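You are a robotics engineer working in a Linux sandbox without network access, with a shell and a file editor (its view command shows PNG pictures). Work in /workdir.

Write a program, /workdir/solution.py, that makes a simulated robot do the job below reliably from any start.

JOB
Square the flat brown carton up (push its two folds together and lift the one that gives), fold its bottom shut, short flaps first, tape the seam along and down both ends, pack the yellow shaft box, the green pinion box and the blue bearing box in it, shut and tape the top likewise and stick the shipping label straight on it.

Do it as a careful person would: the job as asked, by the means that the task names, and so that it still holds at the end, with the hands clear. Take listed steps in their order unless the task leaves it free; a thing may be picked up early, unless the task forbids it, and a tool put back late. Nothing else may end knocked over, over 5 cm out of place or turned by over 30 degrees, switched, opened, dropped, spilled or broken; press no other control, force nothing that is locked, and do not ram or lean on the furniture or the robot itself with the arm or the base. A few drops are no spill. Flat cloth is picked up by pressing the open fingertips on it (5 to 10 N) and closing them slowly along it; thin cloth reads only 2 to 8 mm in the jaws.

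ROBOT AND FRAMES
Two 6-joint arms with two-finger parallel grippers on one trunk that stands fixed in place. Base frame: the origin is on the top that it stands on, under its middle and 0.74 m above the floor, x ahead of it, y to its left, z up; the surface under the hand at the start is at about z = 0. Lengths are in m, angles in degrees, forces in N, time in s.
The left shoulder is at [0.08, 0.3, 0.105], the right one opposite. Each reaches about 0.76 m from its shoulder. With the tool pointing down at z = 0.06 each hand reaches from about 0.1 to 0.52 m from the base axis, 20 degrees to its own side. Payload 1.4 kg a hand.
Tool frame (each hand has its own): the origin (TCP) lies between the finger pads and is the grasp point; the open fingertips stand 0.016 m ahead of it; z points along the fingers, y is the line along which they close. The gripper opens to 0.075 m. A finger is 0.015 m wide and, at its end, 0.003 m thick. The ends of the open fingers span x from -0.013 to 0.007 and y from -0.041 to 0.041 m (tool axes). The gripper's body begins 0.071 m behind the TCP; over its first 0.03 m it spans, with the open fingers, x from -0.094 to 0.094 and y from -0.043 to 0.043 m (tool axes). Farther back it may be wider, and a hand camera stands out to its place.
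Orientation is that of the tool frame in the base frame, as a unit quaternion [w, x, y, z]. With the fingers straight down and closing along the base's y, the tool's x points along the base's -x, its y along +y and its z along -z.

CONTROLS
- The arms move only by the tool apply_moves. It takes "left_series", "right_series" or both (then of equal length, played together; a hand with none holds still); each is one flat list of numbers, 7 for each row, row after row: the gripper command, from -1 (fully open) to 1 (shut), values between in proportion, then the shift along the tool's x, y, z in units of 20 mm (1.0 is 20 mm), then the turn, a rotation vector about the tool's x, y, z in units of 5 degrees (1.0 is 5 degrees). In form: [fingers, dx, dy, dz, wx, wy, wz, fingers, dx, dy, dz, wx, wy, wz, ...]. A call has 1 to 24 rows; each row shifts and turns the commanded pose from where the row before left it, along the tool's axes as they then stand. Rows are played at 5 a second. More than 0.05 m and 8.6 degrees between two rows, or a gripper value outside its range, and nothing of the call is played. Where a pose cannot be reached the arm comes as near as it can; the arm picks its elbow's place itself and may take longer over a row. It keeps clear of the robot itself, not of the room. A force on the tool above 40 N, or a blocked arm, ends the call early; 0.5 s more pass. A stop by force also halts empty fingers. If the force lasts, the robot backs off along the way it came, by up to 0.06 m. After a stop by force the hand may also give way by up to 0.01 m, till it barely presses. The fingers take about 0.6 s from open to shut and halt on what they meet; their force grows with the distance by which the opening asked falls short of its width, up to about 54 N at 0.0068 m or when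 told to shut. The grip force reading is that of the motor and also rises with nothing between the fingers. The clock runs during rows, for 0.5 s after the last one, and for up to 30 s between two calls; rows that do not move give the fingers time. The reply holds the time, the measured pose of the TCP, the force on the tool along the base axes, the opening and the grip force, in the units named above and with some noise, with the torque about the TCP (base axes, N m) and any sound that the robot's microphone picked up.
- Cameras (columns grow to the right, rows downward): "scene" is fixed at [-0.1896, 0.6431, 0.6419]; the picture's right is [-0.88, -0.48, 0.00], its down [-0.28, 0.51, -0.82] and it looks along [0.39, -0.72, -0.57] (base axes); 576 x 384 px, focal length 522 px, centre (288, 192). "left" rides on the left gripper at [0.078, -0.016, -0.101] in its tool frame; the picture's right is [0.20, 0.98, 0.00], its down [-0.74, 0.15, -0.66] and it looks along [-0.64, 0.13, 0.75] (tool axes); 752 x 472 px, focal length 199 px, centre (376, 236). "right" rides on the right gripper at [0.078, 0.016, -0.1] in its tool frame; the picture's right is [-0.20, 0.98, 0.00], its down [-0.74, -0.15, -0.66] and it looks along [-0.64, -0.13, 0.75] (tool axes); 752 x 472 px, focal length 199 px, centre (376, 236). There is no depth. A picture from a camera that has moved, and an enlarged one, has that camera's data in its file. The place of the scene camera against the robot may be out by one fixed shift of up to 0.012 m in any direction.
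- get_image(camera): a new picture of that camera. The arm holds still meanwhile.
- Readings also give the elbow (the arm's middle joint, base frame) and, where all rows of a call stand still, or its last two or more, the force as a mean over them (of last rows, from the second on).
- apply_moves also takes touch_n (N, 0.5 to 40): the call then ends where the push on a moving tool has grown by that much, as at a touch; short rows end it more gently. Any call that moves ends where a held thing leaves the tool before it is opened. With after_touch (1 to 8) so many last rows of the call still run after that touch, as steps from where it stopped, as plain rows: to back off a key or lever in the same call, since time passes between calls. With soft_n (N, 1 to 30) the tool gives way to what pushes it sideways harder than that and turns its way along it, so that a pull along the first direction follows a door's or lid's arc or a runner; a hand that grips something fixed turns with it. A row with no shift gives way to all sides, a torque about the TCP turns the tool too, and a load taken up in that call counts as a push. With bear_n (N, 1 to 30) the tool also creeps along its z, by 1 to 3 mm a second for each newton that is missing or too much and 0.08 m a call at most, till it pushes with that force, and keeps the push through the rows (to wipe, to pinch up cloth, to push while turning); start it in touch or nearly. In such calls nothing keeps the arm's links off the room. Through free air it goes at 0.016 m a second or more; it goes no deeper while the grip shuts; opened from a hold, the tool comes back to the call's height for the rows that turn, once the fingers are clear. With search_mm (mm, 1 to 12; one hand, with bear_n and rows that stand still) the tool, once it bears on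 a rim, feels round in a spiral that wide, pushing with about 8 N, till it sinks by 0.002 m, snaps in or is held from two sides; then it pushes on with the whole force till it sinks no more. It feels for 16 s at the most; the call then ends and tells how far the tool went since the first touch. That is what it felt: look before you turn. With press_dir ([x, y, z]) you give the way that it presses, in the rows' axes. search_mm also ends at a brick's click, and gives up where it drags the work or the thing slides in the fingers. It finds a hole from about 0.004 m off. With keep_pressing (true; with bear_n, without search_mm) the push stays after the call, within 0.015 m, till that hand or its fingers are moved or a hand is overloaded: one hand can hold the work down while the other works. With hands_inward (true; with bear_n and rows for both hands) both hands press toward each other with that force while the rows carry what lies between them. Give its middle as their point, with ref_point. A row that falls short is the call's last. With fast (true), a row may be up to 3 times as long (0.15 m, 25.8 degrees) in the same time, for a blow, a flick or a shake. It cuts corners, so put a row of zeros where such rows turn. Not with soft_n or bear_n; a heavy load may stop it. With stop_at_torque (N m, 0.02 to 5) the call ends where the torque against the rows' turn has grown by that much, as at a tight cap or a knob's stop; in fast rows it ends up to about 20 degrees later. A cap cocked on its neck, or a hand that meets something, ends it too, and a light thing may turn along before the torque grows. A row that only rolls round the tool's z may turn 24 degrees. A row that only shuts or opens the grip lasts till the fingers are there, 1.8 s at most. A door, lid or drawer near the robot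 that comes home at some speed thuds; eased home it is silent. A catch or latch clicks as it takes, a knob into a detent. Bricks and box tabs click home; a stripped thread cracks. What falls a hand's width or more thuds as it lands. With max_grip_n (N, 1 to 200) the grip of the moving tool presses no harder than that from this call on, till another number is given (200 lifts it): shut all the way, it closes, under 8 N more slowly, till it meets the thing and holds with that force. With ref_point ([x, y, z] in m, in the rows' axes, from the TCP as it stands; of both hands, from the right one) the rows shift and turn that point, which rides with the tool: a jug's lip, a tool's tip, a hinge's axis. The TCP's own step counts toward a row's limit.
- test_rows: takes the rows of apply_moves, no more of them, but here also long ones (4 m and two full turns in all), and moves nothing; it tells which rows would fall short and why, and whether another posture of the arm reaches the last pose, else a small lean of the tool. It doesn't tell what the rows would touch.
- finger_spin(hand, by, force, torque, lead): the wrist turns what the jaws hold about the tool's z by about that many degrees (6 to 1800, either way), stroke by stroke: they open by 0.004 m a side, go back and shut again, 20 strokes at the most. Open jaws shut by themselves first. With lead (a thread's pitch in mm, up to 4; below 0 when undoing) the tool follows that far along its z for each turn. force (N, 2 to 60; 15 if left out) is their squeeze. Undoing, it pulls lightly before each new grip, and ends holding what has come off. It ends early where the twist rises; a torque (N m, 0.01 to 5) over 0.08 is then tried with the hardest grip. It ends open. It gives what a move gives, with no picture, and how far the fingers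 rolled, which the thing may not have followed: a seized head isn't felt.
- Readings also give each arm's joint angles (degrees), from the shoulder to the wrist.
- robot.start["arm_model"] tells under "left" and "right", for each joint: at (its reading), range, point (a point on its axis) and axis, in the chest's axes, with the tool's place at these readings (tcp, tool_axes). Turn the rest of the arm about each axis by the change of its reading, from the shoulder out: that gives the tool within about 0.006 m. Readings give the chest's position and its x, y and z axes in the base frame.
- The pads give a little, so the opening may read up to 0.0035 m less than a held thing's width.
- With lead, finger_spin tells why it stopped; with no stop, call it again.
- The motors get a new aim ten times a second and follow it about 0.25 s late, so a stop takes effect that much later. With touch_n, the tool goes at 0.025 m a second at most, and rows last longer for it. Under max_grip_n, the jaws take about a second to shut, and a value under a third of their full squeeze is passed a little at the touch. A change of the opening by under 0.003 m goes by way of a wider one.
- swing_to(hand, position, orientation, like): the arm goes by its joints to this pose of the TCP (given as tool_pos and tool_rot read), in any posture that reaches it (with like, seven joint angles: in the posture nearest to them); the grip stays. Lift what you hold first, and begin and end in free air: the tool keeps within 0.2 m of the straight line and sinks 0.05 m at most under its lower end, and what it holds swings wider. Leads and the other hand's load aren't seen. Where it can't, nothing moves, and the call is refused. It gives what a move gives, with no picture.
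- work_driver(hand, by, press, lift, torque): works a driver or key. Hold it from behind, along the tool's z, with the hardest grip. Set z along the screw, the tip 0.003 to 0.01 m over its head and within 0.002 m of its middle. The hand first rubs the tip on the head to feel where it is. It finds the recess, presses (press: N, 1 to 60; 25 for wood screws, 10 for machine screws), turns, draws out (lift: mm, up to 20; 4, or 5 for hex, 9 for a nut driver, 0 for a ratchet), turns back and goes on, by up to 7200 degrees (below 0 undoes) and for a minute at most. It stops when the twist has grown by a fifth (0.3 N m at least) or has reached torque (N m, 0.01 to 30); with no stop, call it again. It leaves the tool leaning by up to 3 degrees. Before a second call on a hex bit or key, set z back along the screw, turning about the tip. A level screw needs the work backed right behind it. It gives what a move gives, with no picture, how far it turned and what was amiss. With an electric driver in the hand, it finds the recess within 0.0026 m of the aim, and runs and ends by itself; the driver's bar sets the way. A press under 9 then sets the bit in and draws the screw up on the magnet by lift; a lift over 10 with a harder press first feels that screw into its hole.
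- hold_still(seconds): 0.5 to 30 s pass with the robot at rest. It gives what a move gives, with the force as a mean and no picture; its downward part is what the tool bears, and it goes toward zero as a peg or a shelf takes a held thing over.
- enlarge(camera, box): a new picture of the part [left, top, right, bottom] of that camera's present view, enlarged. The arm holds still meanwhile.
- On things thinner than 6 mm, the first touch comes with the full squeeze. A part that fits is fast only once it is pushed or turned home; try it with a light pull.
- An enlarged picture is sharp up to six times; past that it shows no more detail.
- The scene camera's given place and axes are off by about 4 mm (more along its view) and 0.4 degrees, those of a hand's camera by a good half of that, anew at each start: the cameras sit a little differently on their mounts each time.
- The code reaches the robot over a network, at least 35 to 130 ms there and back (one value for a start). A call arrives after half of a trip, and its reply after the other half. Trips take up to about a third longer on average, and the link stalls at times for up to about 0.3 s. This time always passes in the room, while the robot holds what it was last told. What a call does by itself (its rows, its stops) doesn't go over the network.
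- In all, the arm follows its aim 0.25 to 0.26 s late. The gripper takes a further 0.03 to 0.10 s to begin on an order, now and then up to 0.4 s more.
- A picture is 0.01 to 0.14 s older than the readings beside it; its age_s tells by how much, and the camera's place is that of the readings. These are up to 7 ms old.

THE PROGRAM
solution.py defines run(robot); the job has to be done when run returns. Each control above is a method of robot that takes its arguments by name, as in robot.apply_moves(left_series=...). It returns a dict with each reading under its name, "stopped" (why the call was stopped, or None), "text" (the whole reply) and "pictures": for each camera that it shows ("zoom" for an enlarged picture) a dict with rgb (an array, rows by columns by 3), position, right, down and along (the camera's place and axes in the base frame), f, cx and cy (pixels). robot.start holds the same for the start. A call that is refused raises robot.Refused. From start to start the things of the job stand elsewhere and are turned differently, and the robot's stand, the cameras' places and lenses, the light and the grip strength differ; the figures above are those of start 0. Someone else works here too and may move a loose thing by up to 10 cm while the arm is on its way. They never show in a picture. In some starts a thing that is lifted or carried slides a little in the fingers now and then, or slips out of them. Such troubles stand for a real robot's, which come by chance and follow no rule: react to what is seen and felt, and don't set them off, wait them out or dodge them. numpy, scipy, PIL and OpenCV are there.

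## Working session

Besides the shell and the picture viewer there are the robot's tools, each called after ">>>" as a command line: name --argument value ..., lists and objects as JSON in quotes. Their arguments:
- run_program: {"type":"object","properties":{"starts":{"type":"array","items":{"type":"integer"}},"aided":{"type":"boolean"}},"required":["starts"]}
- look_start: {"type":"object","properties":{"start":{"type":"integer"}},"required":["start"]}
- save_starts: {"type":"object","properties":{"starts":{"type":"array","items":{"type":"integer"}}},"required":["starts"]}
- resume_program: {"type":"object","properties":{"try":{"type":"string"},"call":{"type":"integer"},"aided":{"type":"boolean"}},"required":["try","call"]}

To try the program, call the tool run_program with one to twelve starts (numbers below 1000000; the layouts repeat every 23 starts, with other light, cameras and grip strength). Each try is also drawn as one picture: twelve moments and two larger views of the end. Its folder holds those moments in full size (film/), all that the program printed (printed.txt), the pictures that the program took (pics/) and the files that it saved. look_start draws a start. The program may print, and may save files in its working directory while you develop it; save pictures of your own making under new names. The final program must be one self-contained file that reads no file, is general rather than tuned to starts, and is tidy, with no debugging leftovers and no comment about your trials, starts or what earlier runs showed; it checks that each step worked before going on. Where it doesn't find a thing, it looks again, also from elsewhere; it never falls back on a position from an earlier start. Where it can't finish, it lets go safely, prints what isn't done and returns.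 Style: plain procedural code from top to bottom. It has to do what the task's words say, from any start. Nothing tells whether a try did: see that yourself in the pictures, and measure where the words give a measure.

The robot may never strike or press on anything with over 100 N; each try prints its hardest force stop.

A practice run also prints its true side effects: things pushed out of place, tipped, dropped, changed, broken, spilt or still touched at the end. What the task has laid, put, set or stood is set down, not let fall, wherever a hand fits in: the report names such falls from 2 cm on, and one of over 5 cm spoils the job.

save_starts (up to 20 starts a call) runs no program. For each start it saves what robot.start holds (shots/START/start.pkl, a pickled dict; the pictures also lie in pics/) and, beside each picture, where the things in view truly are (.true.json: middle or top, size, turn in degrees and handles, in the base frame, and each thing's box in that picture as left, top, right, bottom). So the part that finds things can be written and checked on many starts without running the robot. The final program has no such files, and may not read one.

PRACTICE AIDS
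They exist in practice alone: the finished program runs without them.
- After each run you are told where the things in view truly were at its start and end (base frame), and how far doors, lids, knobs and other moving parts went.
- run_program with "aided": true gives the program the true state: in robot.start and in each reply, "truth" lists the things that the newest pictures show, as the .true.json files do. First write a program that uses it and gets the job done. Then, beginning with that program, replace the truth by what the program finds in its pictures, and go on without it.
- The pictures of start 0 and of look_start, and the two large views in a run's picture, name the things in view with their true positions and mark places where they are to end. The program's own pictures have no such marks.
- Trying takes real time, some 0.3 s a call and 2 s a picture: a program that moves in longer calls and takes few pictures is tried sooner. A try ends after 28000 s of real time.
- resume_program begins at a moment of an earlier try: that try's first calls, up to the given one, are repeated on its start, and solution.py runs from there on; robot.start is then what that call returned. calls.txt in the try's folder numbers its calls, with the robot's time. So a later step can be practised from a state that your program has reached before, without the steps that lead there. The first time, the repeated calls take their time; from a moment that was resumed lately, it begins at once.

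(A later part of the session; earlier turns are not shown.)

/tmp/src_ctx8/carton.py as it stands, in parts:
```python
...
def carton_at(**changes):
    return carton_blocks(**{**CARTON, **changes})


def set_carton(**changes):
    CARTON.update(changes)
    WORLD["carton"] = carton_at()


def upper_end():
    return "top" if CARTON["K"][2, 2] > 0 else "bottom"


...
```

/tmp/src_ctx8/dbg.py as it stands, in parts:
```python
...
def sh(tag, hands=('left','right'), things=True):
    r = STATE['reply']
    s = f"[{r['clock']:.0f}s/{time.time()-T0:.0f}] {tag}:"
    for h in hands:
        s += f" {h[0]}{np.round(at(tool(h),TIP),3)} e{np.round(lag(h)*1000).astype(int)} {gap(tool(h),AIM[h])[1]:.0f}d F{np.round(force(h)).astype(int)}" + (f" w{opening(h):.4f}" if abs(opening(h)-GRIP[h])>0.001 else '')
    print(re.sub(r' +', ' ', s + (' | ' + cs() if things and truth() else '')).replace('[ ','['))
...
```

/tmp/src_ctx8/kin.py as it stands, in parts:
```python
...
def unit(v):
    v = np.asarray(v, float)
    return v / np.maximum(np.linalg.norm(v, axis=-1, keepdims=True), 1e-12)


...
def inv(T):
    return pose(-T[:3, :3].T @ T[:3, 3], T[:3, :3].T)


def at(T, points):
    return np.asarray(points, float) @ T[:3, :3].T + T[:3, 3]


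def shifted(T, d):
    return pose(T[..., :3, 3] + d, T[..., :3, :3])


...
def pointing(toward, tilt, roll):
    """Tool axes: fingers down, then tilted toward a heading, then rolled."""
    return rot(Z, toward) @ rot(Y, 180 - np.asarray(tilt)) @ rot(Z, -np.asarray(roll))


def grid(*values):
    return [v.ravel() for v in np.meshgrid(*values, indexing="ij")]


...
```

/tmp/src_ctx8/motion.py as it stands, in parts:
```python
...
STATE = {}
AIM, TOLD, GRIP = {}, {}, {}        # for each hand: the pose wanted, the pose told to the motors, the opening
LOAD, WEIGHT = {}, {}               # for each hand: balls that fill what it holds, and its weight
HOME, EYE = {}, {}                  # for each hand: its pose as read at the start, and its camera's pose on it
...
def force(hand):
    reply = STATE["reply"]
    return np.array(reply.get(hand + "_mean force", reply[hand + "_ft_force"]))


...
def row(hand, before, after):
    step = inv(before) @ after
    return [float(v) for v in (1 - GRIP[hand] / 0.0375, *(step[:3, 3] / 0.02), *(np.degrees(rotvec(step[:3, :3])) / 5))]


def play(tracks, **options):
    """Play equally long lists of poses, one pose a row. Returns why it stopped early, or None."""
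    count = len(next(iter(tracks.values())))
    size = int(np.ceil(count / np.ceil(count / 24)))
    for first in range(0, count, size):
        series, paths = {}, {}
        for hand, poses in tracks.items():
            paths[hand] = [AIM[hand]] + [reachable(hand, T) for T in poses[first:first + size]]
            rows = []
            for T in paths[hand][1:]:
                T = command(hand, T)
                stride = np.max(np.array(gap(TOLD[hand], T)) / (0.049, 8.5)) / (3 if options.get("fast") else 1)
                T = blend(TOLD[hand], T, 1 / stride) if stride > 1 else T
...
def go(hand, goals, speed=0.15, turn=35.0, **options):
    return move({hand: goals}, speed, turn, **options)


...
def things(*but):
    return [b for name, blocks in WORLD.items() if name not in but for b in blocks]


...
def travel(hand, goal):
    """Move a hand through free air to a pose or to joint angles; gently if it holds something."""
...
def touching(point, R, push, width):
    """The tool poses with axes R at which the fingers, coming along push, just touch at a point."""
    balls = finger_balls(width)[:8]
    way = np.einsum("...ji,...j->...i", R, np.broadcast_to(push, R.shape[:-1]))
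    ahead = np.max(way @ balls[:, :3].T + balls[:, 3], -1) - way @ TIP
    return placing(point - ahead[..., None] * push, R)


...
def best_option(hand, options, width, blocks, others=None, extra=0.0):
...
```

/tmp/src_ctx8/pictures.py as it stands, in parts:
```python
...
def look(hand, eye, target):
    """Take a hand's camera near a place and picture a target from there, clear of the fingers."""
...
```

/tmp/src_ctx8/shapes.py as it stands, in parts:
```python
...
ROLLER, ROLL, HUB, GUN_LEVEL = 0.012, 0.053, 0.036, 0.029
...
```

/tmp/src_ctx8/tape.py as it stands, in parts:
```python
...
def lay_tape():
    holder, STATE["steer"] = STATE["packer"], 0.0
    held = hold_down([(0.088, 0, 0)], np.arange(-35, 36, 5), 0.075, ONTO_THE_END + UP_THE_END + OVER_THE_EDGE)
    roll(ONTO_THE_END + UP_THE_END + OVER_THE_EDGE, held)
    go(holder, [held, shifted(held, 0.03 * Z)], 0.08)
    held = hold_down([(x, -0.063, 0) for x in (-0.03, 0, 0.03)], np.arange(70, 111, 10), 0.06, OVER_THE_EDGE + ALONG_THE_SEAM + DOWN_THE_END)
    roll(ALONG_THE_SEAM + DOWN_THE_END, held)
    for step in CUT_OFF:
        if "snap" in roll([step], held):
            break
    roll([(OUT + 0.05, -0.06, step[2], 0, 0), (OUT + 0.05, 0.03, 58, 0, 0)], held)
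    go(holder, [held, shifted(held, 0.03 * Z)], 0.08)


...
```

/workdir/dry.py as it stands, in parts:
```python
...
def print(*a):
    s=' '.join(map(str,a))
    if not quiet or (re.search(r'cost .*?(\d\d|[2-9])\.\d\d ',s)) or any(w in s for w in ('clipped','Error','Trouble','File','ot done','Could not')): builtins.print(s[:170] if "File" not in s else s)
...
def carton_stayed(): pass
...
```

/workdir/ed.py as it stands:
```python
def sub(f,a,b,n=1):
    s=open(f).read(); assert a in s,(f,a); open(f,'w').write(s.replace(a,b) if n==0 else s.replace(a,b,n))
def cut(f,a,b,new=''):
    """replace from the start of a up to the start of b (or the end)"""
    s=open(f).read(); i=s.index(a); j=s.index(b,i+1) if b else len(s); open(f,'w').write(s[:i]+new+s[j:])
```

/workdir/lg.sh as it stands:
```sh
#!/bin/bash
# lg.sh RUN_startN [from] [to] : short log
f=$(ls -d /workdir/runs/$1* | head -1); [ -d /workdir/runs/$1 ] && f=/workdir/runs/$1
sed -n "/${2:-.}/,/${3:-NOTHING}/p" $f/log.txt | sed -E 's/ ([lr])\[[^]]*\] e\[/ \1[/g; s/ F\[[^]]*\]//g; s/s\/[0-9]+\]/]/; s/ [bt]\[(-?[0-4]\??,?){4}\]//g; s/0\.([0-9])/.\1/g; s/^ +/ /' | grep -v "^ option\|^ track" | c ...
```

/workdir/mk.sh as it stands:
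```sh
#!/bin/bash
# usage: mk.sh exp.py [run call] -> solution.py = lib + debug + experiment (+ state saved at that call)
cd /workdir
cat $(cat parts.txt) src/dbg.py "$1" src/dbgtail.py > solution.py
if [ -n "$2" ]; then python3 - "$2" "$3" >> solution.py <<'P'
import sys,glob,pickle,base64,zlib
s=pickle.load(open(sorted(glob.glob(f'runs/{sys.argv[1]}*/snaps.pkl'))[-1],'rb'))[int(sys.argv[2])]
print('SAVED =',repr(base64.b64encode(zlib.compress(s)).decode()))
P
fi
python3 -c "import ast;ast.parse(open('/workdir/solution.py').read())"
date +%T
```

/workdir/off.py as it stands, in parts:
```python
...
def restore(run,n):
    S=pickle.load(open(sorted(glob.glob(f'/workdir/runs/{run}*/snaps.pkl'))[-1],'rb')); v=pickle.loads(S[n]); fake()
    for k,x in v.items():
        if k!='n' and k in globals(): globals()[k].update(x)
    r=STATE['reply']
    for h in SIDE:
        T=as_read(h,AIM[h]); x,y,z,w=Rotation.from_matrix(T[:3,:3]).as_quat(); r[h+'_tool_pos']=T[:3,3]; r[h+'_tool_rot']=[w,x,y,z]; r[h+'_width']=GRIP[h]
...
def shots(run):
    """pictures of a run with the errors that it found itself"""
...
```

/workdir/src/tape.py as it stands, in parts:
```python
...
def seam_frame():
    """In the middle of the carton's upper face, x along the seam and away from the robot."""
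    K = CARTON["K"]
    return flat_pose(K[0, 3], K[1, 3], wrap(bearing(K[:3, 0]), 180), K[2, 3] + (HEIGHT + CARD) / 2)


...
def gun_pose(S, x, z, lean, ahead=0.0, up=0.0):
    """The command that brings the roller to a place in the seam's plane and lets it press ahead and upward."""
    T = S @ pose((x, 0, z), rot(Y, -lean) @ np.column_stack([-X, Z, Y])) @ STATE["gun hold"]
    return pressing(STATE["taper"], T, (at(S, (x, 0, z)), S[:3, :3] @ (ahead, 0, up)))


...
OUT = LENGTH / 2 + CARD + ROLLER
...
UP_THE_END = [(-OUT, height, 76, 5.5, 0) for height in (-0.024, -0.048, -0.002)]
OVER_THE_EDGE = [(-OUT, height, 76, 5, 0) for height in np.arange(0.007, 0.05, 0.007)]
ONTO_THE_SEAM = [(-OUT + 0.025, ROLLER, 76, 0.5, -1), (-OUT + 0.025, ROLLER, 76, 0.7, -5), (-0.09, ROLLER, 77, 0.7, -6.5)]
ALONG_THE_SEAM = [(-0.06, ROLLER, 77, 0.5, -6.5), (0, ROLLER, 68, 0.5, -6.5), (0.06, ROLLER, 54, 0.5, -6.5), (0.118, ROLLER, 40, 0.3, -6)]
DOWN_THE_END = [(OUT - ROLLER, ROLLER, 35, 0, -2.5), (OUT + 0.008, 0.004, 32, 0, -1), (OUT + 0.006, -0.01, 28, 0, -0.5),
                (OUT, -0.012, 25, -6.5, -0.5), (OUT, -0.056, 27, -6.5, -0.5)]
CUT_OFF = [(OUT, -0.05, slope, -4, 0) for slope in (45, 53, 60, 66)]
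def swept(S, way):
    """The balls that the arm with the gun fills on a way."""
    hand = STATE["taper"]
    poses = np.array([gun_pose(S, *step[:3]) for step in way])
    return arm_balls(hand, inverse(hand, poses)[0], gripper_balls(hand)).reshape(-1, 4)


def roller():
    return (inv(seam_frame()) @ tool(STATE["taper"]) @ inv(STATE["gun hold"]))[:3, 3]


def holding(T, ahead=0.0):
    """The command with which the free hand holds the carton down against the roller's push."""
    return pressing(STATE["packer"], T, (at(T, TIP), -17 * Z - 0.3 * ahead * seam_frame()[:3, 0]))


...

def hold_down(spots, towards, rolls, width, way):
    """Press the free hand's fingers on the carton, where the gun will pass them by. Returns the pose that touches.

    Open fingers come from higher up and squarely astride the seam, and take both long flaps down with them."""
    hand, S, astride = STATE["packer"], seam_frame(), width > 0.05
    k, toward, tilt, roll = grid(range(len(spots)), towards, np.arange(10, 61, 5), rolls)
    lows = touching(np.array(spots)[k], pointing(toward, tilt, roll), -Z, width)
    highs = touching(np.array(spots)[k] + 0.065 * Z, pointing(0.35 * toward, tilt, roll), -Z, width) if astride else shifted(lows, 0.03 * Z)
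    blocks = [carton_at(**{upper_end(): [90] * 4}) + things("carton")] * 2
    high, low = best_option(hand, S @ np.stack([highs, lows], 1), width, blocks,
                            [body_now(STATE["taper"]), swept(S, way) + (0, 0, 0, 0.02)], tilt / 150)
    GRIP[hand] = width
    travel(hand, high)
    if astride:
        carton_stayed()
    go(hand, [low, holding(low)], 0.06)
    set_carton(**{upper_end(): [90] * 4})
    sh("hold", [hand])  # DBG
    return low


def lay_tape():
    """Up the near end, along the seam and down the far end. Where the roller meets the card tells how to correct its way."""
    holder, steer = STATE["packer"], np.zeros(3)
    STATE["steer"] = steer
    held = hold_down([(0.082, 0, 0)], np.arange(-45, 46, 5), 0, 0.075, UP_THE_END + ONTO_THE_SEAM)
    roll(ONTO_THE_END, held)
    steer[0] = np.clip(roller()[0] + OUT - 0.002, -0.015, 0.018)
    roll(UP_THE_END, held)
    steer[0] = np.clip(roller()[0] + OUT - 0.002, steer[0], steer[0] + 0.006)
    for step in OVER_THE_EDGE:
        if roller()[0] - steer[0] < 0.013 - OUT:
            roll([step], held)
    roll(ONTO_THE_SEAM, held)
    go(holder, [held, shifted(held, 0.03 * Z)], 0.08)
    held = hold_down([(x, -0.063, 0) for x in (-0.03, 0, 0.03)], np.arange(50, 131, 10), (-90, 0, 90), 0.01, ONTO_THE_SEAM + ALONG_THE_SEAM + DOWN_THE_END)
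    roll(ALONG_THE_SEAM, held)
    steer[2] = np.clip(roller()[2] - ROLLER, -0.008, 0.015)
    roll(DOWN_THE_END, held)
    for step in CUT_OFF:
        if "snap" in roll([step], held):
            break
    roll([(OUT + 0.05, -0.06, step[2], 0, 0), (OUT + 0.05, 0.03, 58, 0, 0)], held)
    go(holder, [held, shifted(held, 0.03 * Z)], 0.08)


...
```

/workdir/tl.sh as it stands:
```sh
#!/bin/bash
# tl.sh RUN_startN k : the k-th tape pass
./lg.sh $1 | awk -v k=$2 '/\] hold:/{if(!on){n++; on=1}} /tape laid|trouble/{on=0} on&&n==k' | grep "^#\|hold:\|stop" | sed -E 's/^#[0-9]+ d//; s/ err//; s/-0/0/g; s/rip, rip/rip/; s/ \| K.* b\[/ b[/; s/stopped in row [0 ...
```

```bash
cd /workdir && cat > /tmp/e.py <<'E'
exec(open('ed.py').read())
f='src/tape.py'
cut(f,'def hold_down','def lay_tape','''def hold_down(spots, towards, rolls, width, way):
    """Press the free hand's fingers on the carton, where the gun will pass them by. Returns the pose that touches.

    Open fingers come from higher up, astride the seam, and take both long flaps down with them."""
    hand, S, astride = STATE["packer"], seam_frame(), width > 0.05
    k, toward, tilt, roll = grid(range(len(spots)), towards, np.arange(10, 61, 5), rolls)
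    options = S @ touching(np.array(spots)[k], pointing(toward, tilt, roll), -Z, width)
    blocks = [carton_at(**{upper_end(): [90] * 4}) + things("carton")] * 2
    high, low = best_option(hand, np.stack([shifted(options, (0.065 if astride else 0.03) * Z), options], 1), width, blocks,
                            [swept(S, way) + (0, 0, 0, 0.018)] * 2, tilt / 150)
    GRIP[hand] = width
    travel(hand, high)
    if astride:
        carton_stayed()
    go(hand, [low, holding(low)], 0.06)
    set_carton(**{upper_end(): [90] * 4})
    sh("hold", [hand])  # DBG
    return low


''')
sub(f,'[(0.082, 0, 0)], np.arange(-45, 46, 5)','[(0.088, 0, 0)], np.arange(-35, 36, 5)')
sub(f,'-17 * Z','-16 * Z')
sub(f,'OUT - 0.002,','OUT - 0.004,',0)
sub(f,'-OUT + 0.025, ROLLER','-OUT + 0.026, ROLLER',0)
sub(f,'(-OUT, height, 76, 5, 0) for height in np.arange','(-OUT, height, 76, 4.4, 0) for height in np.arange')
sub(f,''', (0.118, ROLLER, 40, 0.3, -6)]
DOWN_THE_END = [(OUT - ROLLER, ROLLER, 35, 0, -2.5), (OUT + 0.008, 0.004, 32, 0, -1), (OUT + 0.006, -0.01, 28, 0, -0.5),
                (OUT''',''']
DOWN_THE_END = [(0.118, ROLLER, 40, 0.3, -6), (OUT - ROLLER, ROLLER, 35, 0, -2.5), (OUT + 0.008, 0.004, 32, 0, -1),
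                (OUT + 0.006, -0.01, 28, 0, -0.5), (OUT''')
E
python3 /tmp/e.py; grep " 33[5-7]\.. s" runs/064_start5/calls.txt
cat > exp/e36.py <<'E'
def run(robot):
    h='left'; S=seam_frame()
    _p=play
    def with_opts(**o):
        def p(t,**k): return _p(t,**{**k,**o})
        globals()['play']=p
    with_opts(fast=True); print('travel fast'); travel(h, gun_pose(S, -OUT - 0.04, 0.05, 76))
    for o in (dict(),dict(fast=True),dict(soft_n=30),dict(touch_n=40),dict(stop_at_torque=5)):
        with_opts(**o)
        for k in range(2):
            a=go(h,gun_pose(S,-OUT-0.04,0.06,76),0.1); b=go(h,gun_pose(S,-OUT-0.03,0.0,76),0.05 if k else 0.13)
            print(o,bool(a),bool(b),(1000*(roller()-(-OUT-0.03,0,0))).round(),force(h),STATE['reply']['clock'])
E
./mk.sh exp/e36.py 064_start5 216
```

```text
216 335.9 s apply_moves
06:15:22
```

>>> resume_program --try "064_start5" --call 216 --aided true

```text
start 5: the program ran to its end; ended at 387 s after 23 calls; force stops 0; side effects: spares gun is still touched; picture: runs/065_start5/film.png
truly, at the start (base frame, m): flat brown carton middle [0.316, 0.24, 0.002], turned 101.0 degrees; yellow shaft box middle [0.191, 0.015, 0.017], turned -5.0 degrees; flat brown carton inside top [0.359, 0.249, 0.089], turned 101.0 degrees; green pinion box middle [0.181, -0.083, 0.015], turned -57.0 degrees; blue bearing box middle [0.326, -0.017, 0.01], turned 109.0 degrees; shipping label middle [0.085, 0.606, 0.075], turned 89.0 degrees; flat brown carton front bottom flap middle [0.408, 0.258, 0.002], turned to 0.0 degrees (shut 90.0, open 0.0); flat brown carton left bottom flap middle [0.411, 0.223, 0.009], turned to 0.0 degrees (shut 90.0, open 0.0); flat brown carton left wall middle [0.322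, 0.206, 0.009], turned to 2.0 degrees (shut 90.0, open 0.0); flat brown carton back bottom flap middle [0.374, 0.425, 0.012], turned to 0.0 degrees (shut 90.0, open 0.0); flat brown carton back wall middle [0.282, 0.407, 0.012], turned to 178.0 degrees (shut 90.0, open 0.0); flat brown carton front top flap middle [0.224, 0.222, 0.002], turned to 0.0 degrees (shut 90.0, open 0.0); flat brown carton left top flap middle [0.234, 0.188, 0.009], turned to 0.0 degrees (shut 90.0, open 0.0); flat brown carton back top flap middle [0.19, 0.388, 0.012], turned to 0.0 degrees (shut 90.0, open 0.0); red tape gun middle [0.264, 0.67, 0.029], turned -90.0 degrees
truly, at the end (base frame, m): flat brown carton middle [0.289, -0.065, 0.137], turned 29.0 degrees; blue bearing box middle [0.291, -0.193, 0.01], turned 180.0 degrees; shipping label middle [0.085, 0.606, 0.075], turned 89.0 degrees; red tape gun middle [0.08, -0.074, 0.327], turned -147.0 degrees; flat brown carton left bottom flap middle [0.179, -0.027, 0.185], turned to 87.4 degrees (shut 90.0, open 0.0); flat brown carton front bottom flap middle [0.274, -0.038, 0.217], turned to 46.1 degrees (shut 90.0, open 0.0); flat brown carton back bottom flap middle [0.222, 0.06, 0.216], turned to 48.6 degrees (shut 90.0, open 0.0); flat brown carton left wall middle [0.141, -0.047, 0.137], turned to 89.5 degrees (shut 90.0, open 0.0); flat brown carton back wall middle [0.206, 0.088, 0.137], turned to 90.5 degrees (shut 90.0, open 0.0); flat brown carton right bottom flap middle [0.316, 0.05, 0.184], turned to 89.6 degrees (shut 90.0, open 0.0); flat brown carton left top flap middle [0.142, -0.047, 0.047], turned to 1.2 degrees (shut 90.0, open 0.0); flat brown carton right wall middle [0.354, 0.07, 0.137], turned to 89.5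 degrees (shut 90.0, open 0.0); flat brown carton front top flap middle [0.289, -0.065, 0.043], turned to 0.6 degrees (shut 90.0, open 0.0); flat brown carton right top flap middle [0.355, 0.07, 0.047], turned to -0.0 degrees (shut 90.0, open 0.0)
truly, parts that move: flat brown carton front bottom flap turns from 90 (shut) to 0 (open) degrees: 0 at the start, -1.5 to 81.7 on the way, 46.1 at the end; flat brown carton left bottom flap turns from 90 (shut) to 0 (open) degrees: 0 at the start, 0 to 143.4 on the way, 87.4 at the end; flat brown carton left wall turns from 90 (shut) to 0 (open) degrees: 2 at the start, 2 to 135 on the way, 89.5 at the end; flat brown carton back bottom flap turns from 90 (shut) to 0 (open) degrees: 0 at the start, -1.4 to 85.5 on the way, 48.6 at the end; flat brown carton back wall turns from 90 (shut) to 0 (open) degrees: 178 at the start, 45 to 178 on the way, 90.5 at the end; flat brown carton front top flap turns from 90 (shut) to 0 (open) degrees: 0 at the start, 0 to 3.8 on the way, 0.6 at the end; flat brown carton left top flap turns from 90 (shut) to 0 (open) degrees: 0 at the start, 0 to 1.7 on the way, 1.2 at the end; flat brown carton back top flap turns from 90 (shut) to 0 (open) degrees: 0 at the start, -1.1 to 0.3 on the way, -0 at the end
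```

```bash
cd /workdir && W=100 ./lg.sh 065 | grep -v "stop:"
```

```text
travel fast
{} False False [ 0.  4. -4.] [-1.3 -2.6 -.7] 351.7
{} False True [ 21.  22. -36.] [-.1 -.2 -3.8] 355.6
{'fast': True} False False [-3. -1.  2.] [-2.3 -2.6 -.5] 358.5
{'fast': True} False False [-4. -2.  1.] [-.5 -3.7 -1. ] 362.2
{'soft_n': 30} False False [-4. -3.  1.] [-.1 -2.2 -.4] 364.9
{'soft_n': 30} False False [-3. -1. -0.] [-1.6 -2.  -2.5] 368.4
{'touch_n': 40} False False [-5. -2.  1.] [ .3 -3.5 -.8] 374.4
{'touch_n': 40} False False [-3. -2. -0.] [ .1 -.9 -3.6] 38.3
{'stop_at_torque': 5} False True [ 17.  19. -34.] [ .1 -.3 -3.8] 383.5
{'stop_at_torque': 5} False False [-3. -1.  1.] [-1.1 -3.7 -.6] 387.1
== call 239: end
```

```bash
cd /workdir && cat > /tmp/e.py <<'E'
exec(open('ed.py').read())
sub('src/motion.py','''    """Play equally long lists of poses, one pose a row. Returns why it stopped early, or None."""
    count =''','''    """Play equally long lists of poses, one pose a row. Returns why it stopped early, or None."""
    if any(WEIGHT[hand] for hand in tracks):
        options["fast"] = True      # In plain rows, an arm that sags under the gun may count as blocked.
    count =''')
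E
python3 /tmp/e.py; cat > /tmp/a.py <<'E'
exec(open('off.py').read())
import builtins
print=lambda *a:0
def travel(h,T): e=at(inv(seam_frame()),(T@EYE[h])[:3,3]); builtins.print(e.round(2),abs(unit(e-(0.124*np.sign(e[0]),0,-0.05))[0]).round(2),end=' | ')
take=lambda h:0
for run in ('064_start1','064_start8'):
  P=shots(run); idx=[i for i,p in enumerate(P) if p['tag']=='tape laid']
  for i in (idx[1],idx[15]):
    restore(run,P[i]['n']); S=seam_frame()
    for e in ((0.27,0.12,0.12),(0.32,0.2,0.2),(0.33,0.22,0.12),(0.34,0.1,0.2)): look('left',at(S,e),at(S,(0.1,0,-0.03)))
    look('right',at(S, (-0.25, -0.12, 0.12)), at(S, (-0.1, 0, -0.03))); builtins.print()
E
python3 /tmp/a.py
```

```text
[ 0.07 -0.01  0.21] 0.2 | [-0.06 -0.09  0.27] 0.18 | [-0.06 -0.09  0.27] 0.18 | [ 0.1  -0.01  0.24] 0.09 | [-0.1  -0.12  0.17] 0.1 | 
[0.23 0.13 0.12] 0.45 | [0.14 0.19 0.16] 0.07 | [0.22 0.2  0.13] 0.35 | [0.15 0.15 0.16] 0.11 | [-0.25 -0.12  0.12] 0.52 | 
[0.24 0.13 0.12] 0.46 | [0.15 0.18 0.16] 0.11 | [0.23 0.2  0.13] 0.37 | [0.16 0.14 0.16] 0.15 | [-0.25 -0.12  0.12] 0.52 | 
[0.23 0.13 0.12] 0.46 | [0.15 0.18 0.16] 0.08 | [0.22 0.2  0.13] 0.35 | [0.15 0.14 0.16] 0.11 | [-0.25 -0.12  0.12] 0.52 | 
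```

View /workdir/start0/pics/000_scene.png

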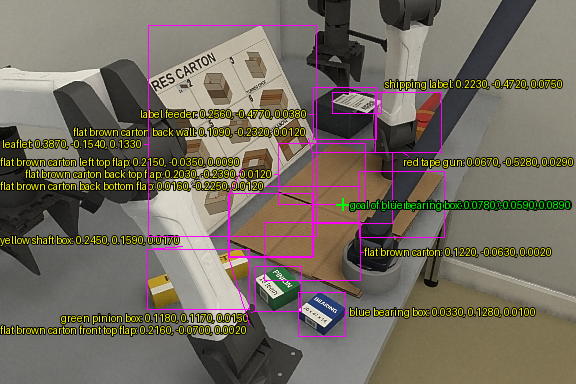

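```bash
cd /workdir && cat mk.sh && wc src/*.py && cat exp/e33.py
```

```text
#!/bin/bash
# usage: mk.sh exp.py [run call] -> solution.py = lib + debug + experiment (+ state saved at that call)
cd /workdir
cat $(cat parts.txt) src/dbg.py "$1" src/dbgtail.py > solution.py
if [ -n "$2" ]; then python3 - "$2" "$3" >> solution.py <<'P'
import sys,glob,pickle,base64,zlib
s=pickle.load(open(sorted(glob.glob(f'runs/{sys.argv[1]}*/snaps.pkl'))[-1],'rb'))[int(sys.argv[2])]
print('SAVED =',repr(base64.b64encode(zlib.compress(s)).decode()))
P
fi
python3 -c "import ast;ast.parse(open('/workdir/solution.py').read())"
date +%T
    40    315   2532 src/aid.py
    78    587   4409 src/calibrate.py
   192   1161   8549 src/carton.py
   126    871   7548 src/dbg.py
    28    192   1611 src/dbgtail.py
   128    809   6131 src/fit.py
   181    846   6070 src/kin.py
    87    505   4054 src/label.py
    68    247   2333 src/main.py
   415   2297  18318 src/motion.py
    92    479   3938 src/pictures.py
   240   1614  12611 src/see.py
   120    808   5805 src/shapes.py
   277   1734  13037 src/steps.py
   216   1266   9689 src/tape.py
  2288  13731 106635 total
STATE['patience']=2
```

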